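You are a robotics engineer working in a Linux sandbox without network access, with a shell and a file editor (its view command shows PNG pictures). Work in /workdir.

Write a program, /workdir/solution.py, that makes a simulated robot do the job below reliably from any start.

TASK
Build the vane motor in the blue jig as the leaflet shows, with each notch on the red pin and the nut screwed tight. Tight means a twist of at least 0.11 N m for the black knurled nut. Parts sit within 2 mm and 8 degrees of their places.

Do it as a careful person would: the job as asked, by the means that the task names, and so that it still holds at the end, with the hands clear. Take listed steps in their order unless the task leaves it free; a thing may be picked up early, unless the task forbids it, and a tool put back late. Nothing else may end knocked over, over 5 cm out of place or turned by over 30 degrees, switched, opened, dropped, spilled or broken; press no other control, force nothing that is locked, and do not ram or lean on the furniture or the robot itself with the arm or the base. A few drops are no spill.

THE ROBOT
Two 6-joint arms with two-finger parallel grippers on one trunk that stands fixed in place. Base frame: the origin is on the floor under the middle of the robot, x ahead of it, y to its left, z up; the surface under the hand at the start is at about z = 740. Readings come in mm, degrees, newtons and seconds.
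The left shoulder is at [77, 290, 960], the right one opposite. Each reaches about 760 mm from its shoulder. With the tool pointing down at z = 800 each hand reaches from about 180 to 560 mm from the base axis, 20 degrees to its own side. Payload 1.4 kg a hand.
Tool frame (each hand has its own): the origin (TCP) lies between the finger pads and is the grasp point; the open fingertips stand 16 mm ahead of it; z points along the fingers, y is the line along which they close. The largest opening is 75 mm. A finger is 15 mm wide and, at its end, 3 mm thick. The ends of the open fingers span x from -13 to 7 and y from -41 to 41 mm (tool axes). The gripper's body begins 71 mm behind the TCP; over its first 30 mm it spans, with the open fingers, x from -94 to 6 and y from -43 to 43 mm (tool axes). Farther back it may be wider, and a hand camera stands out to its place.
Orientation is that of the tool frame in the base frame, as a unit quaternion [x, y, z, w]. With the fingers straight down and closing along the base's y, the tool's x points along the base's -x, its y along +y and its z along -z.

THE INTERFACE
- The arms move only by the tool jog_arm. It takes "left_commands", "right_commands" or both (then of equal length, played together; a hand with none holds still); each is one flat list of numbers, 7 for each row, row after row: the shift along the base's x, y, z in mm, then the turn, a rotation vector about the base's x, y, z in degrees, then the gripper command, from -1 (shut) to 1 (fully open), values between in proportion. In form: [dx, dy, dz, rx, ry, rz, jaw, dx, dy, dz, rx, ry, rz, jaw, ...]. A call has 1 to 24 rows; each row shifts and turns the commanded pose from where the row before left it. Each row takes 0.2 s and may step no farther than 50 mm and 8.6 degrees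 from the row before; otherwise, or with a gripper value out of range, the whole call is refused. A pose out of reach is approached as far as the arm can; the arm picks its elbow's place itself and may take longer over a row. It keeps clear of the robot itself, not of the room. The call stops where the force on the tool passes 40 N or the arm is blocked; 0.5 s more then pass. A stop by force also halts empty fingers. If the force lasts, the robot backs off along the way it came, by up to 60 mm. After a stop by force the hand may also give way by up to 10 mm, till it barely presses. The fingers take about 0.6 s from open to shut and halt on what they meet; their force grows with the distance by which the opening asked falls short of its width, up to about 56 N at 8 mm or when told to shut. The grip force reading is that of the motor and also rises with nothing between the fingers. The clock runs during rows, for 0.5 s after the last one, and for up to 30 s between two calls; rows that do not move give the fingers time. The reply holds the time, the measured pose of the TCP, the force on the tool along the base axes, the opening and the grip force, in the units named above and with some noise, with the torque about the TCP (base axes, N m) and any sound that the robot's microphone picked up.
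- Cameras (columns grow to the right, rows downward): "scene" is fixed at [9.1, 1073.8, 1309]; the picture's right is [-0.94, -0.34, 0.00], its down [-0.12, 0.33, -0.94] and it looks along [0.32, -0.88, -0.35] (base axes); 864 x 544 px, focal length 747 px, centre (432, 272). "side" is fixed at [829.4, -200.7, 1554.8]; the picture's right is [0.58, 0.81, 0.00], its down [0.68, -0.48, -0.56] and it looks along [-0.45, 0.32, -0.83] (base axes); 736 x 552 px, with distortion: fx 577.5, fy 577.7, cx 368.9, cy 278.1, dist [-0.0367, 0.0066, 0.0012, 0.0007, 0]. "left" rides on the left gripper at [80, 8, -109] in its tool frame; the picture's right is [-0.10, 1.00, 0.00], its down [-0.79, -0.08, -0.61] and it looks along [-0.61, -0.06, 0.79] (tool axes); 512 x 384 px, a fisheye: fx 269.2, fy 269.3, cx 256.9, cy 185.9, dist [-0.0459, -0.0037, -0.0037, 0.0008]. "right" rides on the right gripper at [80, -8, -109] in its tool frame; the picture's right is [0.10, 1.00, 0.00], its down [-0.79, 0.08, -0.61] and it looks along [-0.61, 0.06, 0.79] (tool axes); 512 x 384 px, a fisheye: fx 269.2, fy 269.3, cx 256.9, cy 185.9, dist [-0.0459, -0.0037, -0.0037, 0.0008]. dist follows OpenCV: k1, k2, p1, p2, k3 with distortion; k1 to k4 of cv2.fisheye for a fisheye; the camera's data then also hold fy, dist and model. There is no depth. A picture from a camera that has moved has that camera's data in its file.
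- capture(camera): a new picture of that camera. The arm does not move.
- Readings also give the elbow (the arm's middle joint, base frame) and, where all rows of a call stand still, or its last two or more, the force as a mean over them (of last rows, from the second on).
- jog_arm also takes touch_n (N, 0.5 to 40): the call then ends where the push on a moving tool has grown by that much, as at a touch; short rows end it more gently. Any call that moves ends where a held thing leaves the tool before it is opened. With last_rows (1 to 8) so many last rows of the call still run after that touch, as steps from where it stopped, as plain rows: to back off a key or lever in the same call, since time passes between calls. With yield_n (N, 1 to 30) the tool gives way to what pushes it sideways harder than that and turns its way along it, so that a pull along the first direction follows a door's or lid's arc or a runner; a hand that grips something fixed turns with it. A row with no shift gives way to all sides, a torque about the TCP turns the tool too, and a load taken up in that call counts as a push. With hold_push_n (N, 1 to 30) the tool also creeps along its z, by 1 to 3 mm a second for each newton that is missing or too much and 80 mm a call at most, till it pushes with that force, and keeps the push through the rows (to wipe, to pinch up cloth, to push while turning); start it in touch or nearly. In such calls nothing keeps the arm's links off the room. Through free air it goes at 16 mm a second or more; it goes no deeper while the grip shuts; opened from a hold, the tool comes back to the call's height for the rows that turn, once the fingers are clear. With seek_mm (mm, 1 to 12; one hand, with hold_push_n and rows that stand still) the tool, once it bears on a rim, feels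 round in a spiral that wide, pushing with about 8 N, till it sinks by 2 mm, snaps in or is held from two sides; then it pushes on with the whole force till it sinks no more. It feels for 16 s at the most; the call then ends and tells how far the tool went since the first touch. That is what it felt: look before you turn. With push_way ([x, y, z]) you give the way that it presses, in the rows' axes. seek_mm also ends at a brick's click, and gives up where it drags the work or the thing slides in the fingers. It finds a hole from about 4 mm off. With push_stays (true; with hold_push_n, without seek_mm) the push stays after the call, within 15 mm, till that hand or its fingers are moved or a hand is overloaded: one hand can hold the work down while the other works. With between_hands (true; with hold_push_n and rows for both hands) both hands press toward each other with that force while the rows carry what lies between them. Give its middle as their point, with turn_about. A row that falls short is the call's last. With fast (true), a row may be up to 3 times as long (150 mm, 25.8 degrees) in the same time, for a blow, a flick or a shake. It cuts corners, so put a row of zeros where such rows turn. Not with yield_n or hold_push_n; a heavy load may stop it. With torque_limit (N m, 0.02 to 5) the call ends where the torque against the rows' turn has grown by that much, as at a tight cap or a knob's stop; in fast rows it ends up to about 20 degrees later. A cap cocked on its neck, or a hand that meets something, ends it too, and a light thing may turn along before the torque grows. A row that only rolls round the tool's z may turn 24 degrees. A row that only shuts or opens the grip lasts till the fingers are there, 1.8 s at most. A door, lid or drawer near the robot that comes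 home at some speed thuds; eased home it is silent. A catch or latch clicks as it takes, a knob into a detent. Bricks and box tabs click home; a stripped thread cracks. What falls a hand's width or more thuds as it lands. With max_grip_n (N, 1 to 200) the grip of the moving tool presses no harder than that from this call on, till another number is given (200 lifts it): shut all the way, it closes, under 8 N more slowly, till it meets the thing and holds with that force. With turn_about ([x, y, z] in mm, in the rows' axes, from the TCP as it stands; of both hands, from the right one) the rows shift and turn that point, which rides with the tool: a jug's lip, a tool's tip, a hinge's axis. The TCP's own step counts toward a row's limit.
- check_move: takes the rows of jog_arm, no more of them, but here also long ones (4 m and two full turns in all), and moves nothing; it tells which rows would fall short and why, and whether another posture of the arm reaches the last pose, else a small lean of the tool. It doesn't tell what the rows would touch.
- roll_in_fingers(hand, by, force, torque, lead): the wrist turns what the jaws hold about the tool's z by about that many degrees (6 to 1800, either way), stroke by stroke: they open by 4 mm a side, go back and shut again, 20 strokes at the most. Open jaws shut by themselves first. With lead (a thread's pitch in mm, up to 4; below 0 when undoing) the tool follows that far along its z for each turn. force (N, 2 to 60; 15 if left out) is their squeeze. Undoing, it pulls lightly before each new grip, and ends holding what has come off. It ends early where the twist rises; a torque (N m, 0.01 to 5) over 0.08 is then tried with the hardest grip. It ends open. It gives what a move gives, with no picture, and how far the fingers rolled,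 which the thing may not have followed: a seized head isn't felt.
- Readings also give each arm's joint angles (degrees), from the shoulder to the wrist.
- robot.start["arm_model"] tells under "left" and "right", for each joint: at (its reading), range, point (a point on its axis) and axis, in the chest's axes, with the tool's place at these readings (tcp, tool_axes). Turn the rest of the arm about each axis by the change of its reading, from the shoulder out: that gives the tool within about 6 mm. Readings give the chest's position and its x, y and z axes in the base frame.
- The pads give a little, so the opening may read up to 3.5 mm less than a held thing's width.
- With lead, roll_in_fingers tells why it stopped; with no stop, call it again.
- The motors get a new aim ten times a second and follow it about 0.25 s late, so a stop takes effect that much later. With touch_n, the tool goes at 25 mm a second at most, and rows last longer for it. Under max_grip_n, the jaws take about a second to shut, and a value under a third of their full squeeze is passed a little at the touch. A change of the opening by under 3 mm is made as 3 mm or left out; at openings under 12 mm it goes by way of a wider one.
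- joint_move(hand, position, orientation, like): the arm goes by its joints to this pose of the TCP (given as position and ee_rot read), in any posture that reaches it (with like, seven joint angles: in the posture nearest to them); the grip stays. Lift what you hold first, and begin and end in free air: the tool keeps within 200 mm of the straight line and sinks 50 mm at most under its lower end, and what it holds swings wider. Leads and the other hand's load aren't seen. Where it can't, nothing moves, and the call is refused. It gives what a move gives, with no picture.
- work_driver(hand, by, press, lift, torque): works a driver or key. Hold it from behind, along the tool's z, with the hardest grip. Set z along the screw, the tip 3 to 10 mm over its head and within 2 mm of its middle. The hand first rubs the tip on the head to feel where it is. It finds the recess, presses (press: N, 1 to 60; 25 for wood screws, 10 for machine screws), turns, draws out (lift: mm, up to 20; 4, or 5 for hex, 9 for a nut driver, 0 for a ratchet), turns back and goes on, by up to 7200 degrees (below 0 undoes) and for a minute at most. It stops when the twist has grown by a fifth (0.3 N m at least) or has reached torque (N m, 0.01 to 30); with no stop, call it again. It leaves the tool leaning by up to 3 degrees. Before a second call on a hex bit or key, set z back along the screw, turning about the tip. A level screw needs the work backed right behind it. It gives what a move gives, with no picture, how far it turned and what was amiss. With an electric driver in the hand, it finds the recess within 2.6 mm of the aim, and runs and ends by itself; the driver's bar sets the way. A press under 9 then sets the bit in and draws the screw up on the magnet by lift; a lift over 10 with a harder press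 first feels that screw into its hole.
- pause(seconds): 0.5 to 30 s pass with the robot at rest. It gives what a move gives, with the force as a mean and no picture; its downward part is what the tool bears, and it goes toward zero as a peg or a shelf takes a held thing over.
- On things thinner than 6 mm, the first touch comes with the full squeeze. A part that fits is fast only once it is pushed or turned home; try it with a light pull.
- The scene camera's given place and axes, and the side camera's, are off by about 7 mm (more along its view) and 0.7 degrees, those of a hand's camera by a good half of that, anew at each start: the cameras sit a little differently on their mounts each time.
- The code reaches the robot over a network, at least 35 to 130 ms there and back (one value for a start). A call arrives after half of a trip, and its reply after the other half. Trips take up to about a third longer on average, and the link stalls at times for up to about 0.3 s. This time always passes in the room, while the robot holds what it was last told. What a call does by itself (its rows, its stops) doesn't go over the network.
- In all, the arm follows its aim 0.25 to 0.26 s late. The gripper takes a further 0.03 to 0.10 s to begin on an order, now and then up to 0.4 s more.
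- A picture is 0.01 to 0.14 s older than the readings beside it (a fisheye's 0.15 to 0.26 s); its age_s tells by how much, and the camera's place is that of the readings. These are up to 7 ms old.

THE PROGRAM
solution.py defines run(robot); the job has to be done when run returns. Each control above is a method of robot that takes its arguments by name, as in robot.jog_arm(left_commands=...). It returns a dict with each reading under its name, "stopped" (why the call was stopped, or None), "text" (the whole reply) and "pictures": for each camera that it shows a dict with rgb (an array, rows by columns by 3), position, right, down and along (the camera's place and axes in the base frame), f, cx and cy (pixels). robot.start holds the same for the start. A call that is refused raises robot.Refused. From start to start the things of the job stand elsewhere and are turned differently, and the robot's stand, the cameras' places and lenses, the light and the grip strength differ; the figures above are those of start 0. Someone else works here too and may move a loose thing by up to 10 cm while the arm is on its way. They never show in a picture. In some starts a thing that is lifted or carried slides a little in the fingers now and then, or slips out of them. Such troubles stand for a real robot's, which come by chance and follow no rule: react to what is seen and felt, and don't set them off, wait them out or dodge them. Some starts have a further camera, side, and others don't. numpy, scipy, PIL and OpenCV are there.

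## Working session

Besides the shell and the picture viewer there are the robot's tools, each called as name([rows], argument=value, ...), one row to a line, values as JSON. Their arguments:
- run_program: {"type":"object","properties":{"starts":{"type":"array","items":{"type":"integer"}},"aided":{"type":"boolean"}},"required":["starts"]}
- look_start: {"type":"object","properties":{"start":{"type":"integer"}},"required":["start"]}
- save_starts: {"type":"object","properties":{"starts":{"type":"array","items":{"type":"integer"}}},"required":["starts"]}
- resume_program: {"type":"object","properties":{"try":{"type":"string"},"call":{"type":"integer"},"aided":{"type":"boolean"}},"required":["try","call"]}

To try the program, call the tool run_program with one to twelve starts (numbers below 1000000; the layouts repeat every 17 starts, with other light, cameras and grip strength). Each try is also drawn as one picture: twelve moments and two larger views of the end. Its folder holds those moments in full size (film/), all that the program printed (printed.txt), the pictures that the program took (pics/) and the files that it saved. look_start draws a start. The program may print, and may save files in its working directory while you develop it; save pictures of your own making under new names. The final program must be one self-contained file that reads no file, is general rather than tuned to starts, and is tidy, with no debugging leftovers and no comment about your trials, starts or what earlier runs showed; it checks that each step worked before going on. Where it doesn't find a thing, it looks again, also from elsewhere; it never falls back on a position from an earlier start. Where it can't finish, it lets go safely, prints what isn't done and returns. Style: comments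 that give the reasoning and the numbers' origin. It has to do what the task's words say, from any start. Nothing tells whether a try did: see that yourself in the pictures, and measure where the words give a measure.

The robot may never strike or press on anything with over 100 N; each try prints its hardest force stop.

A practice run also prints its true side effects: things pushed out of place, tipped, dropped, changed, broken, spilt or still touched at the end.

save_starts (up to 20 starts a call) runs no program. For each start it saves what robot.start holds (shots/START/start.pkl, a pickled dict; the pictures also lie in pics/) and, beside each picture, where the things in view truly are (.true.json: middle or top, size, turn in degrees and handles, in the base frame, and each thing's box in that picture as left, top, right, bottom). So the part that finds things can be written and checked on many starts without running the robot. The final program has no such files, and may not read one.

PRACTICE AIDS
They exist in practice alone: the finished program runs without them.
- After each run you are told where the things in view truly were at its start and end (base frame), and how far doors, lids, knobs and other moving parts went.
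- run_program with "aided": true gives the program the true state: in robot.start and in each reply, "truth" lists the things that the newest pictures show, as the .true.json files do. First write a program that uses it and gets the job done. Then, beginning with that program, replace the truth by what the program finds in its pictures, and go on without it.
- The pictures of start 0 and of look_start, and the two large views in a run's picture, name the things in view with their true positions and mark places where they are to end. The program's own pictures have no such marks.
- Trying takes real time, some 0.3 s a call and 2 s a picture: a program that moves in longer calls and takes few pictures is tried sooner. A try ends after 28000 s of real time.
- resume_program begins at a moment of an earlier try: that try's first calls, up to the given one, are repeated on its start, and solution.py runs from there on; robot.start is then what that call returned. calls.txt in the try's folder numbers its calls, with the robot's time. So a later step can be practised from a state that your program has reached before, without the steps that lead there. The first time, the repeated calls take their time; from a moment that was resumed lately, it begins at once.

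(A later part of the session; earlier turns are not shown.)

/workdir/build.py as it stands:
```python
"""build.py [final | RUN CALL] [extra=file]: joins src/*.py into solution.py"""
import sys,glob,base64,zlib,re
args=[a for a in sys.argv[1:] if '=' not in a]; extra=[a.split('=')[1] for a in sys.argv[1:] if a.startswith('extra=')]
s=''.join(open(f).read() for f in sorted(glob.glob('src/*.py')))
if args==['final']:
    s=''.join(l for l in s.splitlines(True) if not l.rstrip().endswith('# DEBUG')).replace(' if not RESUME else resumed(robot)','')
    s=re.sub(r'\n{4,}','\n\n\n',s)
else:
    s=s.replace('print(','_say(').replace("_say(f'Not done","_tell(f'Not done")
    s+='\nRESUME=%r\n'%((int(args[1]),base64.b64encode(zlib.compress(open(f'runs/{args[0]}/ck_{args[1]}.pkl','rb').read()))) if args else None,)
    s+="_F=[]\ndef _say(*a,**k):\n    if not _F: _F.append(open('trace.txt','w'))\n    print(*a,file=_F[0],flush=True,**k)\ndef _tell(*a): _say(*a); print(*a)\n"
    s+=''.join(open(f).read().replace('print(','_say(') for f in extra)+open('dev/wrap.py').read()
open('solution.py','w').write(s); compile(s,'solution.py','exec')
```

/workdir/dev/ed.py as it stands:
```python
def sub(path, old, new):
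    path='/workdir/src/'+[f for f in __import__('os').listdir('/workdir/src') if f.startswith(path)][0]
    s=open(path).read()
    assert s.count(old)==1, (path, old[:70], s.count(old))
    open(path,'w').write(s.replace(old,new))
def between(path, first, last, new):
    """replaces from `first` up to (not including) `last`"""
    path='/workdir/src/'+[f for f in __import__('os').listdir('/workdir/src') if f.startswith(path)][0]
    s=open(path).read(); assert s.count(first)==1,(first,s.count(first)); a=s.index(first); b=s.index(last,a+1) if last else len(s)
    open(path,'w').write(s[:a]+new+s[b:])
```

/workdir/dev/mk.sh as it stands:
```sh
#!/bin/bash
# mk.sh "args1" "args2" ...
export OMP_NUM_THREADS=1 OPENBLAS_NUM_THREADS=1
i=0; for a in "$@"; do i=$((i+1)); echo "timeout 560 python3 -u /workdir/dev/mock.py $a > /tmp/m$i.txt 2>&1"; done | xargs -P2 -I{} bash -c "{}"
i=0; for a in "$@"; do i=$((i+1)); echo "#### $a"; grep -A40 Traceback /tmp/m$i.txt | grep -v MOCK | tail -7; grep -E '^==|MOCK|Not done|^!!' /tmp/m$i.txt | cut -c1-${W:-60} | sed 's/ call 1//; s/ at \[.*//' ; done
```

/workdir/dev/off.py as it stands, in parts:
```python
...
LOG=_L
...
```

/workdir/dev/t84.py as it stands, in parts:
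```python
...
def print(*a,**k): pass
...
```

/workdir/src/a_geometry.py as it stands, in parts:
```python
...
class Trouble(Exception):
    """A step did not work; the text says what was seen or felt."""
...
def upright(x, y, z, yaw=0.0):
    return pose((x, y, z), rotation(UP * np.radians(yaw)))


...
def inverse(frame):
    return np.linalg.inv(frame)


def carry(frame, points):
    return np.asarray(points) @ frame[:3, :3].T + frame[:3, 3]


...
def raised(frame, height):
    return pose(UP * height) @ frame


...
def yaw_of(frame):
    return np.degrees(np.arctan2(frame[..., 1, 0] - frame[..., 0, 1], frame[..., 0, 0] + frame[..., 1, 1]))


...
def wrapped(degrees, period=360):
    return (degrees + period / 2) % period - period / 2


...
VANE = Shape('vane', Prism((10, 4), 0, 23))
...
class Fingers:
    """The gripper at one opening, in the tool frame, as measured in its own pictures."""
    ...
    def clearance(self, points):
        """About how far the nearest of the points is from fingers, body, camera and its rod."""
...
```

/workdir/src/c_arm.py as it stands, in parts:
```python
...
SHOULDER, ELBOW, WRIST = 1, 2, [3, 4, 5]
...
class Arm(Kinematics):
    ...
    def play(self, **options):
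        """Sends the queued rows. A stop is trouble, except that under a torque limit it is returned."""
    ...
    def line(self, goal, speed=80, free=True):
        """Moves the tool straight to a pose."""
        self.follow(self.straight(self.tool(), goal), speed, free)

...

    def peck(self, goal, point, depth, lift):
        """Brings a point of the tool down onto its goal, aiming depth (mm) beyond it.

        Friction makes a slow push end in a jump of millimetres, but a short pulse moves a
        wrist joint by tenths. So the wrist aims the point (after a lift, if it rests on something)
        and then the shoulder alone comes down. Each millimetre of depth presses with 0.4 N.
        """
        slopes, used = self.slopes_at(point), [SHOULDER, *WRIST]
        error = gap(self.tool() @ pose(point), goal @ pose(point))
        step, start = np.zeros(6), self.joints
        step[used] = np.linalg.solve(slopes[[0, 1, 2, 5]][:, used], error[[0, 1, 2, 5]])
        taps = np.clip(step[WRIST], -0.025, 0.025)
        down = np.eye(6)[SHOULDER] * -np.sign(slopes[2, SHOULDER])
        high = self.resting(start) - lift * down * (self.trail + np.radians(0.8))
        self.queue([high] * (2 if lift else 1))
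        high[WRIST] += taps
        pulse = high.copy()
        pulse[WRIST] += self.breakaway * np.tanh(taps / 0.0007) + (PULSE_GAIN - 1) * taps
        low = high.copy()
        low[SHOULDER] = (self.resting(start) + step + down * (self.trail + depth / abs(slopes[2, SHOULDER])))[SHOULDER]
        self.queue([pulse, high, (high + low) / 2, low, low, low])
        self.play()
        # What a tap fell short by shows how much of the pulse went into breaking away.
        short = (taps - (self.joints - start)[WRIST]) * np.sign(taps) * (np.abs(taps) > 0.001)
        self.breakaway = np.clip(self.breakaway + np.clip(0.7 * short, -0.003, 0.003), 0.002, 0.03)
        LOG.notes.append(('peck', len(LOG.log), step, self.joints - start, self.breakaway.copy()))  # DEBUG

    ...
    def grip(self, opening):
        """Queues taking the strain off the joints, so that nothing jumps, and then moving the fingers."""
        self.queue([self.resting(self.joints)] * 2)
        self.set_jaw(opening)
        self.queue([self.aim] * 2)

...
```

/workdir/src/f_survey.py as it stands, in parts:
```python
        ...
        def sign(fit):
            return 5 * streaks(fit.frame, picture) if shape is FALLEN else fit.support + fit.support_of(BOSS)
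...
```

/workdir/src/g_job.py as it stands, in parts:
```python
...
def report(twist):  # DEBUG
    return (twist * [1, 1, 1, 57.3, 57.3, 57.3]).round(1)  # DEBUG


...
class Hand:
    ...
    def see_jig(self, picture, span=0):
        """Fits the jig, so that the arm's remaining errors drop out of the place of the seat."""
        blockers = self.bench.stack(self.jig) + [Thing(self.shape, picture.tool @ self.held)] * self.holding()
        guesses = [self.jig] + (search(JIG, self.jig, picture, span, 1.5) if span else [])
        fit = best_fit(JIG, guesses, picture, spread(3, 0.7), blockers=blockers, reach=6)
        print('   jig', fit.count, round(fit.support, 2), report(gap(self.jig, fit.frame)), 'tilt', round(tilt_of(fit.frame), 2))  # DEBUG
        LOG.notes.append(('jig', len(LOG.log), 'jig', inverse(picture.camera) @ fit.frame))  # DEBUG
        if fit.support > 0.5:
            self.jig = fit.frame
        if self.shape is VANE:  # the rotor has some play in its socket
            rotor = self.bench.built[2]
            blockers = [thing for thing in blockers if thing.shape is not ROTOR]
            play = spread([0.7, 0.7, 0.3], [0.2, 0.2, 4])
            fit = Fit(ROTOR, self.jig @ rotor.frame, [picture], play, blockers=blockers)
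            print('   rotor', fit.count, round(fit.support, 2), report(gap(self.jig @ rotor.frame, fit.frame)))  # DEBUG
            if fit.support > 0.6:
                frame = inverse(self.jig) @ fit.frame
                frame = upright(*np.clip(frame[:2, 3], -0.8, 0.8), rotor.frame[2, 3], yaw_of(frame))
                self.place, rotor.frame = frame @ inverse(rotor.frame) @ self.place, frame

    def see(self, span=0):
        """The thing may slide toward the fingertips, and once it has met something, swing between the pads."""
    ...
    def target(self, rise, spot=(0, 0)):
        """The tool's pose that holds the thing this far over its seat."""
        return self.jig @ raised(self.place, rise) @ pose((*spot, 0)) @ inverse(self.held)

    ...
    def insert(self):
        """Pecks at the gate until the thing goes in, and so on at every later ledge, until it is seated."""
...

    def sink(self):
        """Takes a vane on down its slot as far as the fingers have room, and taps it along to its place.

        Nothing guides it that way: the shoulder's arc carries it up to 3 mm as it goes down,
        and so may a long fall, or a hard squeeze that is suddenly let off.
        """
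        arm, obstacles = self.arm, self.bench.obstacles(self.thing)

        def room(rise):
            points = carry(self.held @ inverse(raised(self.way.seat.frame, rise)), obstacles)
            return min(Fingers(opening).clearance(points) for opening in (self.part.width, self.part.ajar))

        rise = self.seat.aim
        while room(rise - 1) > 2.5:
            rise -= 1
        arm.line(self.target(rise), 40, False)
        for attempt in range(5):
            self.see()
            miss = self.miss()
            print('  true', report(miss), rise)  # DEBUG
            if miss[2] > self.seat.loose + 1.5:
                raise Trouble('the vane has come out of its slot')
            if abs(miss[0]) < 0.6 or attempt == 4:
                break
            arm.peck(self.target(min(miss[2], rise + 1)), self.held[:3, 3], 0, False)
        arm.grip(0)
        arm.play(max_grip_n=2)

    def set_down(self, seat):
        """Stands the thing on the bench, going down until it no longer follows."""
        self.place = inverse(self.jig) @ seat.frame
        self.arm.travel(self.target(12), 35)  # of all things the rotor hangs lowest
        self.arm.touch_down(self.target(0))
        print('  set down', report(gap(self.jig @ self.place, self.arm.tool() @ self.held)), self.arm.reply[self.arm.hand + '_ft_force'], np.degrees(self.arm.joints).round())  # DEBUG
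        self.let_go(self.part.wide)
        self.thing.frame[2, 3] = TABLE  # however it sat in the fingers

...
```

```bash
cd /workdir && python3 - <<'EOF'
import sys; sys.path.insert(0,'dev')
from ed import sub, between
between('g','    def sink(self):','    def set_down(','''    def sink(self):
        """Takes a vane on down its slot as far as the fingers have room, and taps it against the inner end.

        Nothing else guides it that way: the shoulder's arc carries it up to 3 mm as it goes down, and
        so may a long fall, or a hard squeeze that is suddenly let off. The end lies 0.5 mm from its
        place; aiming 2 mm inward makes up for the picture's error, and presses with less than 1 N.
        """
        arm, obstacles = self.arm, self.bench.obstacles(self.thing)

        def room(rise):
            points = carry(self.held @ inverse(raised(self.way.seat.frame, rise)), obstacles)
            return min(Fingers(opening).clearance(points) for opening in (self.part.width, self.part.ajar))

        rise, inward = self.seat.aim, -np.sign(self.place[:2, 0] @ self.place[:2, 3])
        while room(rise - 1) > 2.5:
            rise -= 1
        arm.line(self.target(rise), 40, False)
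        for attempt in range(5):
            self.see()
            miss = self.miss()
            print('  true', report(miss), rise, 'r', round(14.7 - miss[0] * inward, 1), [(t['centre'], t['tilt']) for t in LOG.log[-1][2].get('truth', []) if 'vane' in t['name'] and t['centre'][2] > 788 or 'rotor' in t['name']])  # DEBUG
            if miss[2] > self.seat.loose + 1.5:
                raise Trouble('the vane has come out of its slot')
            if attempt == 4 or attempt > 0 and miss[0] * inward > 0.7 - 0.4 * attempt:
                break
            arm.peck(self.target(min(miss[2], rise + 1), (2 * inward, 0)), self.held[:3, 3], 0, False, free=False)
        arm.grip(0)
        arm.play(max_grip_n=2)

''')
sub('g','''            if fit.support > 0.6:
                frame = inverse(self.jig) @ fit.frame
                frame = upright(*np.clip(frame[:2, 3], -0.8, 0.8), rotor.frame[2, 3], yaw_of(frame))
''','''            if fit.support > 0.6 and fit.count > 60:  # where the fingers hide more of it, the fit wanders
                frame = inverse(self.jig) @ fit.frame
                turned = wrapped(yaw_of(frame), 90)
                yaw = yaw_of(frame) - turned + np.clip(turned, -4, 4)
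                frame = upright(*np.clip(frame[:2, 3], -0.8, 0.8), rotor.frame[2, 3], yaw)
''')
sub('g',"if self.shape is VANE:  # the rotor has some play in its socket","if self.shape is VANE:  # the rotor's square has 0.8 mm and 4 degrees of play in its socket")
sub('c',"def peck(self, goal, point, depth, lift):","def peck(self, goal, point, depth, lift, free=True):")
sub('c','''        # What a tap fell short by shows how much of the pulse went into breaking away.
        short = (taps - (self.joints - start)[WRIST]) * np.sign(taps) * (np.abs(taps) > 0.001)
''','''        # What a free tap fell short by shows how much of the pulse went into breaking away.
        short = (taps - (self.joints - start)[WRIST]) * np.sign(taps) * (free & (np.abs(taps) > 0.001))
''')
EOF
python3 build.py && cp -r src src_bak21 && bash dev/mk.sh "14" | tail -20
```

```text
#### 14
== bearing left (8, 1.6666666666666665)  cost 0.7 at 
== lower plate left (0, 1.0)  cost 0.4
== rotor left (0, 1.0)  cost 0.1
== cylinder left (0, 1.0)  cost 0.1
== vane left (8, 6)  cost 2.3
== vane left (16, 6)  cost 3.1
== vane left (24, -5)  cost 4.3
== vane left (24, 6)  cost 6.5
== upper plate left (8, 1.6666666666666665)  cost 0.9
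== bearing left (24, 3.0)  cost 2.3
== nut right (0, 1.0)  cost 4.0
== nut left (0, 1.0)  cost 0.1
== spanner left (8, 1.6666666666666665) cost 0 sweep 
MOCK calls 441 clock 679 cpu 149 screw 2304 [('bearing', [0.
```

run_program(starts=[333,334,335,336,337,338,339,340,341,342,343,344], aided=true)

```text
start 333: the program ran to its end; ended at 1238 s after 724 calls; force stops 0; side effects: none; picture: runs/062_start333/film.png
truly, at the start (base frame, mm): ball bearing middle [366.0, -233.0, 744.0], turned 49.0 degrees; bronze end plate middle [357.0, 114.0, 745.0], turned -83.0 degrees; ball bearing middle [585.0, -80.0, 744.0], turned -138.0 degrees; bronze end plate middle [562.0, 148.0, 745.0], turned 40.0 degrees; dark motor cylinder middle [421.0, -5.0, 752.0], turned -96.0 degrees; slotted rotor middle [561.0, -187.0, 778.0], turned -176.0 degrees; fibre vane middle [442.0, -122.0, 755.0], turned -81.0 degrees; fibre vane middle [408.0, -127.0, 755.0], turned -81.0 degrees; fibre vane middle [375.0, -133.0, 755.0], turned -81.0 degrees; fibre vane middle [341.0, -138.0, 755.0], turned -81.0 degrees; black knurled nut middle [312.0, -35.0, 748.0], turned -88.0 degrees; nylon parts holder middle [420.0, -125.0, 756.0], turned 99.0 degrees; yellow-taped bundle middle [185.0, -580.0, 758.0], turned -179.0 degrees
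truly, at the end (base frame, mm): ball bearing middle [500.0, 0.0, 765.0], turned 9.0 degrees; bronze end plate middle [500.0, 0.0, 769.0], turned -90.0 degrees; ball bearing middle [500.0, 0.0, 807.0], turned -162.0 degrees; bronze end plate middle [500.0, 0.0, 803.0], turned -89.0 degrees; dark motor cylinder middle [499.0, 0.0, 786.0], turned -90.0 degrees; slotted rotor middle [500.0, 0.0, 786.0], turned -94.0 degrees; fibre vane middle [515.0, -1.0, 785.0], turned 176.0 degrees; fibre vane middle [486.0, 1.0, 785.0], turned 176.0 degrees; fibre vane middle [499.0, -15.0, 785.0], turned 86.0 degrees; fibre vane middle [501.0, 15.0, 785.0], turned -94.0 degrees; black knurled nut middle [500.0, 0.0, 819.0], turned 28.0 degrees; blue tray middle [420.0, 472.0, 771.0], turned -90.0 degrees; yellow-taped bundle middle [185.0, -580.0, 758.0], turned -179.0 degrees; red-taped bundle middle [115.0, -580.0, 758.0], turned -180.0 degrees; nylon parts holder middle [418.0, -125.0, 756.0], turned 99.0 degrees; blue-taped bundle middle [45.0, -580.0, 758.0], turned 179.0 degrees
truly, parts that move: brown tube carton left wall turns from 90 (shut) to 0 (open) degrees: 2 at the start, 2 to 2 on the way, 2 at the end
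calls 724 cpu 196

start 334: the program ran to its end; ended at 1797 s after 1302 calls; force stops 0; side effects: none; picture: runs/062_start334/film.png
truly, at the start (base frame, mm): ball bearing middle [539.0, 68.0, 744.0], turned -131.0 degrees; bronze end plate middle [403.0, 97.0, 745.0], turned -92.0 degrees; ball bearing middle [510.0, -241.0, 744.0], turned 85.0 degrees; bronze end plate middle [496.0, 135.0, 745.0], turned 96.0 degrees; dark motor cylinder middle [311.0, -25.0, 752.0], turned -40.0 degrees; slotted rotor middle [351.0, -216.0, 778.0], turned 86.0 degrees; fibre vane middle [411.0, -136.0, 755.0], turned -92.0 degrees; fibre vane middle [377.0, -134.0, 755.0], turned -92.0 degrees; fibre vane middle [343.0, -133.0, 755.0], turned -92.0 degrees; fibre vane middle [309.0, -131.0, 755.0], turned -92.0 degrees; black knurled nut middle [297.0, 62.0, 748.0], turned -173.0 degrees; nylon parts holder middle [389.0, -135.0, 756.0], turned 88.0 degrees; blue tray middle [370.0, 472.0, 771.0], turned -90.0 degrees; wooden bar holder middle [553.0, 472.0, 768.0], turned -90.0 degrees; fine P400 sanding disc middle [540.0, 273.0, 761.0], turned 115.0 degrees; leaflet middle [701.0, -42.0, 873.0], turned -89.0 degrees
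truly, at the end (base frame, mm): ball bearing middle [539.0, 68.0, 744.0], turned -131.0 degrees; bronze end plate middle [450.0, 0.0, 769.0], turned -90.0 degrees; ball bearing middle [450.0, 0.0, 765.0], turned 173.0 degrees; bronze end plate middle [496.0, 135.0, 745.0], turned 96.0 degrees; dark motor cylinder middle [451.0, 0.0, 786.0], turned -90.0 degrees; slotted rotor middle [450.0, 0.0, 786.0], turned 177.0 degrees; fibre vane middle [464.0, -1.0, 785.0], turned 177.0 degrees; fibre vane middle [345.0, 13.0, 752.0], turned -179.0 degrees; fibre vane middle [451.0, 14.0, 785.0], turned -92.0 degrees; fibre vane middle [449.0, -19.0, 785.0], turned -94.0 degrees; black knurled nut middle [297.0, 62.0, 748.0], turned -173.0 degrees; blue tray middle [370.0, 472.0, 771.0], turned -90.0 degrees; nylon parts holder middle [387.0, -134.0, 756.0], turned 88.0 degrees; yellow-taped bundle middle [135.0, -580.0, 758.0], turned -179.0 degrees; fine P400 sanding disc middle [540.0, 273.0, 761.0], turned 115.0 degrees; red-taped bundle middle [65.0, -580.0, 758.0], turned -180.0 degrees
Not done: fit the vane, fit the vane, fit the upper plate, fit the bearing, fit the nut, tighten the nut. Stopped because the vane does not go in.
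calls 1302 cpu 303

start 335: the program ran to its end; ended at 1100 s after 572 calls; force stops 0; side effects: none; picture: runs/062_start335/film.png
truly, at the start (base frame, mm): ball bearing middle [390.0, 91.0, 744.0], turned 92.0 degrees; bronze end plate middle [449.0, 272.0, 745.0], turned -91.0 degrees; ball bearing middle [396.0, -88.0, 744.0], turned -131.0 degrees; bronze end plate middle [444.0, 162.0, 745.0], turned 116.0 degrees; dark motor cylinder middle [628.0, 179.0, 752.0], turned 109.0 degrees; slotted rotor middle [485.0, -170.0, 778.0], turned -29.0 degrees; fibre vane middle [493.0, 14.0, 755.0], turned -85.0 degrees; fibre vane middle [459.0, 11.0, 755.0], turned -85.0 degrees; fibre vane middle [425.0, 8.0, 755.0], turned -85.0 degrees; fibre vane middle [391.0, 5.0, 755.0], turned -85.0 degrees; black knurled nut middle [639.0, 29.0, 748.0], turned 23.0 degrees; nylon parts holder middle [471.0, 12.0, 756.0], turned 95.0 degrees; yellow-taped bundle middle [235.0, -430.0, 758.0], turned -179.0 degrees; red-taped bundle middle [165.0, -430.0, 758.0], turned -180.0 degrees; fine P400 sanding disc middle [640.0, 423.0, 761.0], turned 115.0 degrees; blue-taped bundle middle [95.0, -430.0, 758.0], turned 179.0 degrees
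truly, at the end (base frame, mm): ball bearing middle [550.0, 150.0, 765.0], turned -176.0 degrees; bronze end plate middle [550.0, 150.0, 769.0], turned -90.0 degrees; ball bearing middle [550.0, 150.0, 807.0], turned 127.0 degrees; bronze end plate middle [550.0, 150.0, 803.0], turned -90.0 degrees; dark motor cylinder middle [551.0, 150.0, 786.0], turned -90.0 degrees; slotted rotor middle [550.0, 150.0, 786.0], turned 86.0 degrees; fibre vane middle [565.0, 149.0, 785.0], turned -4.0 degrees; fibre vane middle [549.0, 135.0, 785.0], turned -94.0 degrees; fibre vane middle [535.0, 151.0, 785.0], turned -4.0 degrees; fibre vane middle [551.0, 164.0, 785.0], turned 86.0 degrees; black knurled nut middle [550.0, 150.0, 819.0], turned -47.0 degrees; yellow-taped bundle middle [235.0, -430.0, 758.0], turned -179.0 degrees; red-taped bundle middle [165.0, -430.0, 758.0], turned -180.0 degrees; blue-taped bundle middle [95.0, -430.0, 758.0], turned 179.0 degrees; blue tray middle [470.0, 622.0, 771.0], turned -90.0 degrees; brown tube carton front top flap middle [-90.0, -451.0, 742.0], turned to 0.0 degrees (shut 90.0, open 0.0)
truly, parts that move: brown tube carton left wall turns from 90 (shut) to 0 (open) degrees: 2 at the start, 2 to 2 on the way, 2 at the end; brown tube carton front top flap turns from 90 (shut) to 0 (open) degrees: 0 at the start, 0 to 0 on the way, 0 at the end
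calls 572 cpu 179

start 336: the program ran to its end; ended at 819 s after 395 calls; force stops 0; side effects: none; picture: runs/062_start336/film.png
truly, at the start (base frame, mm): ball bearing middle [284.0, 2.0, 744.0], turned 87.0 degrees; bronze end plate middle [397.0, 245.0, 745.0], turned -79.0 degrees; ball bearing middle [527.0, 96.0, 744.0], turned -107.0 degrees; bronze end plate middle [540.0, 275.0, 745.0], turned -90.0 degrees; dark motor cylinder middle [331.0, 142.0, 752.0], turned 61.0 degrees; slotted rotor middle [501.0, 274.0, 778.0], turned 125.0 degrees; fibre vane middle [456.0, 31.0, 755.0], turned -89.0 degrees; fibre vane middle [422.0, 31.0, 755.0], turned -89.0 degrees; fibre vane middle [388.0, 31.0, 755.0], turned -89.0 degrees; fibre vane middle [354.0, 30.0, 755.0], turned -89.0 degrees; black knurled nut middle [538.0, 151.0, 748.0], turned -71.0 degrees; nylon parts holder middle [434.0, 31.0, 756.0], turned 91.0 degrees; fine P400 sanding disc middle [540.0, 423.0, 761.0], turned 115.0 degrees; leaflet middle [692.0, 90.0, 873.0], turned -88.0 degrees
truly, at the end (base frame, mm): ball bearing middle [450.0, 150.0, 765.0], turned 178.0 degrees; bronze end plate middle [450.0, 150.0, 769.0], turned -90.0 degrees; ball bearing middle [450.0, 150.0, 807.0], turned 37.0 degrees; bronze end plate middle [450.0, 150.0, 803.0], turned -89.0 degrees; dark motor cylinder middle [450.0, 150.0, 786.0], turned -90.0 degrees; slotted rotor middle [450.0, 150.0, 786.0], turned 176.0 degrees; fibre vane middle [435.0, 151.0, 785.0], turned -4.0 degrees; fibre vane middle [465.0, 149.0, 785.0], turned -4.0 degrees; fibre vane middle [449.0, 135.0, 785.0], turned -94.0 degrees; fibre vane middle [451.0, 165.0, 785.0], turned 86.0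 degrees; black knurled nut middle [450.0, 150.0, 819.0], turned 63.0 degrees; yellow-taped bundle middle [135.0, -430.0, 758.0], turned -179.0 degrees; red-taped bundle middle [65.0, -430.0, 758.0], turned -180.0 degrees; fine P400 sanding disc middle [540.0, 423.0, 761.0], turned 115.0 degrees; blue tray middle [370.0, 622.0, 771.0], turned -90.0 degrees; nylon parts holder middle [435.0, 31.0, 756.0], turned 91.0 degrees
calls 395 cpu 147

start 337: the program ran to its end; ended at 928 s after 469 calls; force stops 0; side effects: none; picture: runs/062_start337/film.png
truly, at the start (base frame, mm): ball bearing middle [597.0, 179.0, 744.0], turned -121.0 degrees; bronze end plate middle [352.0, 271.0, 745.0], turned -86.0 degrees; ball bearing middle [339.0, 17.0, 744.0], turned -105.0 degrees; bronze end plate middle [557.0, 274.0, 745.0], turned -85.0 degrees; dark motor cylinder middle [391.0, 164.0, 752.0], turned -112.0 degrees; slotted rotor middle [525.0, 201.0, 778.0], turned 169.0 degrees; fibre vane middle [525.0, -4.0, 755.0], turned -74.0 degrees; fibre vane middle [492.0, -13.0, 755.0], turned -74.0 degrees; fibre vane middle [459.0, -22.0, 755.0], turned -74.0 degrees; fibre vane middle [427.0, -32.0, 755.0], turned -74.0 degrees; black knurled nut middle [568.0, -126.0, 748.0], turned 11.0 degrees; blue tray middle [420.0, 622.0, 771.0], turned -90.0 degrees; nylon parts holder middle [504.0, -10.0, 756.0], turned 106.0 degrees; yellow-taped bundle middle [185.0, -430.0, 758.0], turned -179.0 degrees; fine P400 sanding disc middle [590.0, 423.0, 761.0], turned 115.0 degrees; red-taped bundle middle [115.0, -430.0, 758.0], turned -180.0 degrees
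truly, at the end (base frame, mm): ball bearing middle [500.0, 150.0, 807.0], turned -31.0 degrees; bronze end plate middle [500.0, 150.0, 769.0], turned -90.0 degrees; ball bearing middle [500.0, 150.0, 765.0], turned -17.0 degrees; bronze end plate middle [500.0, 150.0, 803.0], turned -89.0 degrees; dark motor cylinder middle [499.0, 150.0, 786.0], turned -90.0 degrees; slotted rotor middle [500.0, 150.0, 786.0], turned 176.0 degrees; fibre vane middle [485.0, 151.0, 785.0], turned -4.0 degrees; fibre vane middle [501.0, 164.0, 785.0], turned 85.0 degrees; fibre vane middle [515.0, 149.0, 785.0], turned -4.0 degrees; fibre vane middle [499.0, 135.0, 785.0], turned -94.0 degrees; black knurled nut middle [500.0, 150.0, 819.0], turned 97.0 degrees; yellow-taped bundle middle [185.0, -430.0, 758.0], turned -179.0 degrees; red-taped bundle middle [115.0, -430.0, 758.0], turned -180.0 degrees; blue-taped bundle middle [45.0, -430.0, 758.0], turned 179.0 degrees; blue tray middle [420.0, 622.0, 771.0], turned -90.0 degrees; fine P400 sanding disc middle [590.0, 423.0, 761.0], turned 115.0 degrees
calls 469 cpu 154

start 338: the program ran to its end; ended at 909 s after 480 calls; force stops 0; side effects: none; picture: runs/062_start338/film.png
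truly, at the start (base frame, mm): ball bearing middle [301.0, -20.0, 744.0], turned -74.0 degrees; bronze end plate middle [338.0, 224.0, 745.0], turned -100.0 degrees; ball bearing middle [352.0, -192.0, 744.0], turned -75.0 degrees; bronze end plate middle [512.0, 182.0, 745.0], turned 41.0 degrees; dark motor cylinder middle [325.0, 137.0, 752.0], turned -95.0 degrees; slotted rotor middle [436.0, -112.0, 778.0], turned 30.0 degrees; fibre vane middle [481.0, -20.0, 755.0], turned -78.0 degrees; fibre vane middle [448.0, -27.0, 755.0], turned -78.0 degrees; fibre vane middle [414.0, -35.0, 755.0], turned -78.0 degrees; fibre vane middle [381.0, -42.0, 755.0], turned -78.0 degrees; black knurled nut middle [554.0, -119.0, 748.0], turned -174.0 degrees; nylon parts holder middle [459.0, -25.0, 756.0], turned 102.0 degrees; leaflet middle [701.0, -20.0, 873.0], turned -90.0 degrees
truly, at the end (base frame, mm): ball bearing middle [450.0, 100.0, 765.0], turned 17.0 degrees; bronze end plate middle [450.0, 100.0, 769.0], turned -90.0 degrees; ball bearing middle [450.0, 100.0, 807.0], turned 15.0 degrees; bronze end plate middle [450.0, 100.0, 803.0], turned -89.0 degrees; dark motor cylinder middle [450.0, 100.0, 786.0], turned -90.0 degrees; slotted rotor middle [450.0, 100.0, 786.0], turned -4.0 degrees; fibre vane middle [435.0, 102.0, 785.0], turned 176.0 degrees; fibre vane middle [449.0, 86.0, 785.0], turned -94.0 degrees; fibre vane middle [466.0, 99.0, 785.0], turned -3.0 degrees; fibre vane middle [451.0, 115.0, 785.0], turned 86.0 degrees; black knurled nut middle [450.0, 100.0, 819.0], turned 151.0 degrees; yellow-taped bundle middle [135.0, -480.0, 758.0], turned -179.0 degrees; red-taped bundle middle [65.0, -480.0, 758.0], turned -180.0 degrees; blue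 tray middle [370.0, 572.0, 771.0], turned -90.0 degrees; fine P400 sanding disc middle [540.0, 373.0, 761.0], turned 115.0 degrees; wooden bar holder middle [553.0, 572.0, 768.0], turned -90.0 degrees
calls 480 cpu 139

start 339: the program ran to its end; ended at 872 s after 422 calls; force stops 0; side effects: none; picture: runs/062_start339/film.png
truly, at the start (base frame, mm): ball bearing middle [471.0, 80.0, 744.0], turned -60.0 degrees; bronze end plate middle [257.0, 227.0, 745.0], turned -89.0 degrees; ball bearing middle [226.0, 4.0, 744.0], turned -119.0 degrees; bronze end plate middle [341.0, 296.0, 745.0], turned 99.0 degrees; dark motor cylinder middle [476.0, 163.0, 752.0], turned -170.0 degrees; slotted rotor middle [393.0, -97.0, 778.0], turned 179.0 degrees; fibre vane middle [403.0, -14.0, 755.0], turned -81.0 degrees; fibre vane middle [369.0, -19.0, 755.0], turned -81.0 degrees; fibre vane middle [336.0, -24.0, 755.0], turned -81.0 degrees; fibre vane middle [302.0, -29.0, 755.0], turned -81.0 degrees; black knurled nut middle [276.0, 113.0, 748.0], turned 69.0 degrees; nylon parts holder middle [381.0, -17.0, 756.0], turned 99.0 degrees; fine P400 sanding disc middle [490.0, 423.0, 761.0], turned 115.0 degrees; leaflet middle [635.0, 98.0, 873.0], turned -94.0 degrees; medium P240 sanding disc middle [635.0, 419.0, 761.0], turned 95.0 degrees
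truly, at the end (base frame, mm): ball bearing middle [400.0, 150.0, 807.0], turned 34.0 degrees; bronze end plate middle [400.0, 150.0, 769.0], turned -90.0 degrees; ball bearing middle [400.0, 150.0, 765.0], turned -76.0 degrees; bronze end plate middle [400.0, 150.0, 803.0], turned -88.0 degrees; dark motor cylinder middle [399.0, 150.0, 786.0], turned -90.0 degrees; slotted rotor middle [400.0, 150.0, 786.0], turned -4.0 degrees; fibre vane middle [385.0, 152.0, 785.0], turned -4.0 degrees; fibre vane middle [401.0, 165.0, 785.0], turned 85.0 degrees; fibre vane middle [415.0, 149.0, 785.0], turned -4.0 degrees; fibre vane middle [399.0, 136.0, 785.0], turned -94.0 degrees; black knurled nut middle [400.0, 150.0, 819.0], turned 155.0 degrees; yellow-taped bundle middle [85.0, -430.0, 758.0], turned -179.0 degrees; fine P400 sanding disc middle [490.0, 423.0, 761.0], turned 115.0 degrees; blue tray middle [320.0, 622.0, 771.0], turned -90.0 degrees; nylon parts holder middle [382.0, -17.0, 756.0], turned 99.0 degrees; medium P240 sanding disc middle [635.0, 419.0, 761.0], turned 95.0 degrees
calls 422 cpu 136

start 340: the program ran to its end; ended at 892 s after 461 calls; force stops 0; side effects: none; picture: runs/062_start340/film.png
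truly, at the start (base frame, mm): ball bearing middle [503.0, -141.0, 744.0], turned -51.0 degrees; bronze end plate middle [451.0, 224.0, 745.0], turned -91.0 degrees; ball bearing middle [331.0, -7.0, 744.0], turned 112.0 degrees; bronze end plate middle [552.0, 177.0, 745.0], turned -141.0 degrees; dark motor cylinder middle [399.0, 75.0, 752.0], turned 69.0 degrees; slotted rotor middle [322.0, 137.0, 778.0], turned -178.0 degrees; fibre vane middle [543.0, -56.0, 755.0], turned -102.0 degrees; fibre vane middle [510.0, -49.0, 755.0], turned -102.0 degrees; fibre vane middle [477.0, -42.0, 755.0], turned -102.0 degrees; fibre vane middle [443.0, -35.0, 755.0], turned -102.0 degrees; black knurled nut middle [581.0, -177.0, 748.0], turned 7.0 degrees; nylon parts holder middle [522.0, -52.0, 756.0], turned 78.0 degrees; yellow-taped bundle middle [185.0, -480.0, 758.0], turned -179.0 degrees; red-taped bundle middle [115.0, -480.0, 758.0], turned -180.0 degrees; fine P400 sanding disc middle [590.0, 373.0, 761.0], turned 115.0 degrees; leaflet middle [738.0, 62.0, 873.0], turned -90.0 degrees
truly, at the end (base frame, mm): ball bearing middle [500.0, 100.0, 807.0], turned 41.0 degrees; bronze end plate middle [500.0, 100.0, 769.0], turned -90.0 degrees; ball bearing middle [500.0, 100.0, 765.0], turned -159.0 degrees; bronze end plate middle [500.0, 100.0, 803.0], turned -89.0 degrees; dark motor cylinder middle [500.0, 101.0, 786.0], turned -91.0 degrees; slotted rotor middle [500.0, 100.0, 786.0], turned -94.0 degrees; fibre vane middle [499.0, 85.0, 785.0], turned -94.0 degrees; fibre vane middle [485.0, 102.0, 785.0], turned 176.0 degrees; fibre vane middle [501.0, 115.0, 785.0], turned -95.0 degrees; fibre vane middle [515.0, 99.0, 785.0], turned -4.0 degrees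; black knurled nut middle [500.0, 100.0, 819.0], turned 93.0 degrees; yellow-taped bundle middle [185.0, -480.0, 758.0], turned -179.0 degrees; red-taped bundle middle [115.0, -480.0, 758.0], turned -180.0 degrees; blue-taped bundle middle [45.0, -480.0, 758.0], turned 179.0 degrees; blue tray middle [420.0, 572.0, 771.0], turned -90.0 degrees; fine P400 sanding disc middle [590.0, 373.0, 761.0], turned 115.0 degrees
truly, parts that move: brown tube carton left bottom flap turns from 90 (shut) to 0 (open) degrees: 0 at the start, 0 to 0 on the way, 0 at the end; brown tube carton left wall turns from 90 (shut) to 0 (open) degrees: 2 at the start, 2 to 2 on the way, 2 at the end; brown tube carton left top flap turns from 90 (shut) to 0 (open) degrees: 0 at the start, 0 to 0 on the way, 0 at the end
calls 461 cpu 153

start 341: the program ran to its end; ended at 911 s after 465 calls; force stops 0; side effects: none; picture: runs/062_start341/film.png
truly, at the start (base frame, mm): ball bearing middle [322.0, -99.0, 744.0], turned -117.0 degrees; bronze end plate middle [358.0, 225.0, 745.0], turned -86.0 degrees; ball bearing middle [454.0, -171.0, 744.0], turned 55.0 degrees; bronze end plate middle [586.0, 159.0, 745.0], turned -17.0 degrees; dark motor cylinder middle [395.0, 93.0, 752.0], turned -53.0 degrees; slotted rotor middle [578.0, -128.0, 778.0], turned 1.0 degrees; fibre vane middle [525.0, -29.0, 755.0], turned -91.0 degrees; fibre vane middle [491.0, -29.0, 755.0], turned -91.0 degrees; fibre vane middle [457.0, -28.0, 755.0], turned -91.0 degrees; fibre vane middle [423.0, -27.0, 755.0], turned -91.0 degrees; black knurled nut middle [495.0, 192.0, 748.0], turned 79.0 degrees; yellow-taped bundle middle [185.0, -480.0, 758.0], turned -179.0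 degrees; red-taped bundle middle [115.0, -480.0, 758.0], turned -180.0 degrees; blue-taped bundle middle [45.0, -480.0, 758.0], turned 179.0 degrees; nylon parts holder middle [503.0, -29.0, 756.0], turned 89.0 degrees; fine P400 sanding disc middle [590.0, 373.0, 761.0], turned 115.0 degrees
truly, at the end (base frame, mm): ball bearing middle [500.0, 100.0, 765.0], turned 90.0 degrees; bronze end plate middle [500.0, 100.0, 769.0], turned -89.0 degrees; ball bearing middle [500.0, 100.0, 807.0], turned 149.0 degrees; bronze end plate middle [500.0, 100.0, 803.0], turned -88.0 degrees; dark motor cylinder middle [500.0, 100.0, 786.0], turned -90.0 degrees; slotted rotor middle [500.0, 100.0, 786.0], turned -4.0 degrees; fibre vane middle [499.0, 85.0, 785.0], turned -94.0 degrees; fibre vane middle [484.0, 101.0, 785.0], turned 176.0 degrees; fibre vane middle [515.0, 99.0, 785.0], turned -4.0 degrees; fibre vane middle [501.0, 115.0, 785.0], turned 87.0 degrees; black knurled nut middle [500.0, 100.0, 819.0], turned -152.0 degrees; yellow-taped bundle middle [185.0, -480.0, 758.0], turned -179.0 degrees; red-taped bundle middle [115.0, -480.0, 758.0], turned -180.0 degrees; blue-taped bundle middle [45.0, -480.0, 758.0], turned 179.0 degrees; blue tray middle [420.0, 572.0, 771.0], turned -90.0 degrees; fine P400 sanding disc middle [590.0, 373.0, 761.0], turned 115.0 degrees
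truly, parts that move: brown tube carton left bottom flap turns from 90 (shut) to 0 (open) degrees: 0 at the start, 0 to 0 on the way, 0 at the end; brown tube carton left wall turns from 90 (shut) to 0 (open) degrees: 2 at the start, 2 to 2 on the way, 2 at the end; brown tube carton left top flap turns from 90 (shut) to 0 (open) degrees: 0 at the start, 0 to 0 on the way, 0 at the end; brown tube carton front bottom flap turns from 90 (shut) to 0 (open) degrees: 0 at the start, 0 to 0 on the way, 0 at the end
calls 465 cpu 160

start 342: the program ran to its end; ended at 927 s after 515 calls; force stops 0; side effects: none; picture: runs/062_start342/film.png
truly, at the start (base frame, mm): ball bearing middle [606.0, -93.0, 744.0], turned 19.0 degrees; bronze end plate middle [458.0, 66.0, 745.0], turned -85.0 degrees; ball bearing middle [370.0, -82.0, 744.0], turned -81.0 degrees; bronze end plate middle [595.0, 93.0, 745.0], turned -5.0 degrees; dark motor cylinder middle [571.0, 9.0, 752.0], turned 49.0 degrees; slotted rotor middle [380.0, 1.0, 778.0], turned 178.0 degrees; fibre vane middle [495.0, -202.0, 755.0], turned -109.0 degrees; fibre vane middle [463.0, -190.0, 755.0], turned -109.0 degrees; fibre vane middle [431.0, -179.0, 755.0], turned -109.0 degrees; fibre vane middle [399.0, -168.0, 755.0], turned -109.0 degrees; black knurled nut middle [487.0, -297.0, 748.0], turned 28.0 degrees; blue tray middle [420.0, 422.0, 771.0], turned -90.0 degrees; nylon parts holder middle [475.0, -194.0, 756.0], turned 71.0 degrees; wooden bar holder middle [603.0, 422.0, 768.0], turned -90.0 degrees; fine P400 sanding disc middle [590.0, 223.0, 761.0], turned 115.0 degrees
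truly, at the end (base frame, mm): ball bearing middle [500.0, -50.0, 807.0], turned 113.0 degrees; bronze end plate middle [500.0, -50.0, 769.0], turned -90.0 degrees; ball bearing middle [500.0, -50.0, 765.0], turned 10.0 degrees; bronze end plate middle [500.0, -50.0, 803.0], turned -90.0 degrees; dark motor cylinder middle [499.0, -50.0, 786.0], turned -90.0 degrees; slotted rotor middle [500.0, -50.0, 786.0], turned -94.0 degrees; fibre vane middle [514.0, -51.0, 785.0], turned 176.0 degrees; fibre vane middle [499.0, -65.0, 785.0], turned 86.0 degrees; fibre vane middle [485.0, -49.0, 785.0], turned 176.0 degrees; fibre vane middle [501.0, -35.0, 785.0], turned -94.0 degrees; black knurled nut middle [500.0, -50.0, 819.0], turned -168.0 degrees; blue tray middle [420.0, 422.0, 771.0], turned -90.0 degrees; nylon parts holder middle [474.0, -194.0, 756.0], turned 71.0 degrees; yellow-taped bundle middle [185.0, -630.0, 758.0], turned -179.0 degrees; red-taped bundle middle [115.0, -630.0, 758.0], turned -180.0 degrees; fine P400 sanding disc middle [590.0, 223.0, 761.0], turned 115.0 degrees
calls 515 cpu 148

start 343: the program ran to its end; ended at 815 s after 438 calls; force stops 0; side effects: none; picture: runs/062_start343/film.png
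truly, at the start (base frame, mm): ball bearing middle [430.0, -280.0, 744.0], turned 125.0 degrees; bronze end plate middle [443.0, 110.0, 745.0], turned -68.0 degrees; ball bearing middle [545.0, 40.0, 744.0], turned -153.0 degrees; bronze end plate middle [527.0, 127.0, 745.0], turned -89.0 degrees; dark motor cylinder middle [376.0, -5.0, 752.0], turned -25.0 degrees; slotted rotor middle [296.0, -176.0, 778.0], turned -91.0 degrees; fibre vane middle [454.0, -170.0, 755.0], turned -88.0 degrees; fibre vane middle [420.0, -172.0, 755.0], turned -88.0 degrees; fibre vane middle [386.0, -173.0, 755.0], turned -88.0 degrees; fibre vane middle [352.0, -174.0, 755.0], turned -88.0 degrees; black knurled nut middle [272.0, -35.0, 748.0], turned 94.0 degrees; blue tray middle [370.0, 472.0, 771.0], turned -90.0 degrees; nylon parts holder middle [432.0, -171.0, 756.0], turned 92.0 degrees; wooden bar holder middle [553.0, 472.0, 768.0], turned -90.0 degrees; fine P400 sanding disc middle [540.0, 273.0, 761.0], turned 115.0 degrees; yellow-taped bundle middle [135.0, -580.0, 758.0], turned -179.0 degrees
truly, at the end (base frame, mm): ball bearing middle [450.0, 0.0, 765.0], turned -145.0 degrees; bronze end plate middle [450.0, 0.0, 769.0], turned -89.0 degrees; ball bearing middle [450.0, 0.0, 807.0], turned -62.0 degrees; bronze end plate middle [450.0, 0.0, 803.0], turned -89.0 degrees; dark motor cylinder middle [450.0, 0.0, 786.0], turned -90.0 degrees; slotted rotor middle [450.0, 0.0, 786.0], turned -4.0 degrees; fibre vane middle [451.0, 14.0, 785.0], turned -94.0 degrees; fibre vane middle [464.0, -1.0, 785.0], turned 177.0 degrees; fibre vane middle [449.0, -15.0, 785.0], turned -94.0 degrees; fibre vane middle [435.0, 1.0, 785.0], turned -3.0 degrees; black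 knurled nut middle [450.0, 0.0, 819.0], turned -178.0 degrees; blue tray middle [370.0, 472.0, 771.0], turned -90.0 degrees; nylon parts holder middle [429.0, -171.0, 756.0], turned 92.0 degrees; yellow-taped bundle middle [135.0, -580.0, 758.0], turned -179.0 degrees; fine P400 sanding disc middle [540.0, 273.0, 761.0], turned 115.0 degrees; red-taped bundle middle [65.0, -580.0, 758.0], turned -180.0 degrees
calls 438 cpu 132

start 344: the program ran to its end; ended at 864 s after 442 calls; force stops 0; side effects: none; picture: runs/062_start344/film.png
truly, at the start (base frame, mm): ball bearing middle [433.0, 141.0, 744.0], turned -159.0 degrees; bronze end plate middle [339.0, 217.0, 745.0], turned -75.0 degrees; ball bearing middle [319.0, -101.0, 744.0], turned 79.0 degrees; bronze end plate middle [438.0, 221.0, 745.0], turned -95.0 degrees; dark motor cylinder middle [193.0, 15.0, 752.0], turned -112.0 degrees; slotted rotor middle [246.0, 108.0, 778.0], turned -23.0 degrees; fibre vane middle [369.0, -33.0, 755.0], turned -97.0 degrees; fibre vane middle [335.0, -28.0, 755.0], turned -97.0 degrees; fibre vane middle [301.0, -24.0, 755.0], turned -97.0 degrees; fibre vane middle [267.0, -20.0, 755.0], turned -97.0 degrees; black knurled nut middle [256.0, -117.0, 748.0], turned -57.0 degrees; nylon parts holder middle [347.0, -30.0, 756.0], turned 83.0 degrees; leaflet middle [597.0, 3.0, 873.0], turned -91.0 degrees; fine P400 sanding disc middle [440.0, 373.0, 761.0], turned 115.0 degrees; medium P240 sanding disc middle [585.0, 369.0, 761.0], turned 95.0 degrees
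truly, at the end (base frame, mm): ball bearing middle [350.0, 100.0, 765.0], turned -27.0 degrees; bronze end plate middle [350.0, 100.0, 769.0], turned -90.0 degrees; ball bearing middle [350.0, 100.0, 807.0], turned 174.0 degrees; bronze end plate middle [350.0, 100.0, 803.0], turned -90.0 degrees; dark motor cylinder middle [349.0, 101.0, 786.0], turned -90.0 degrees; slotted rotor middle [350.0, 100.0, 786.0], turned -4.0 degrees; fibre vane middle [364.0, 99.0, 785.0], turned -3.0 degrees; fibre vane middle [349.0, 86.0, 785.0], turned -93.0 degrees; fibre vane middle [335.0, 101.0, 785.0], turned -3.0 degrees; fibre vane middle [351.0, 116.0, 785.0], turned -93.0 degrees; black knurled nut middle [350.0, 100.0, 819.0], turned 32.0 degrees; fine P400 sanding disc middle [440.0, 373.0, 761.0], turned 115.0 degrees; blue tray middle [270.0, 572.0, 771.0], turned -90.0 degrees; yellow-taped bundle middle [35.0, -480.0, 758.0], turned -179.0 degrees; wooden bar holder middle [453.0, 572.0, 768.0], turned -90.0 degrees; medium P240 sanding disc middle [585.0, 369.0, 761.0], turned 95.0 degrees
calls 442 cpu 137
```

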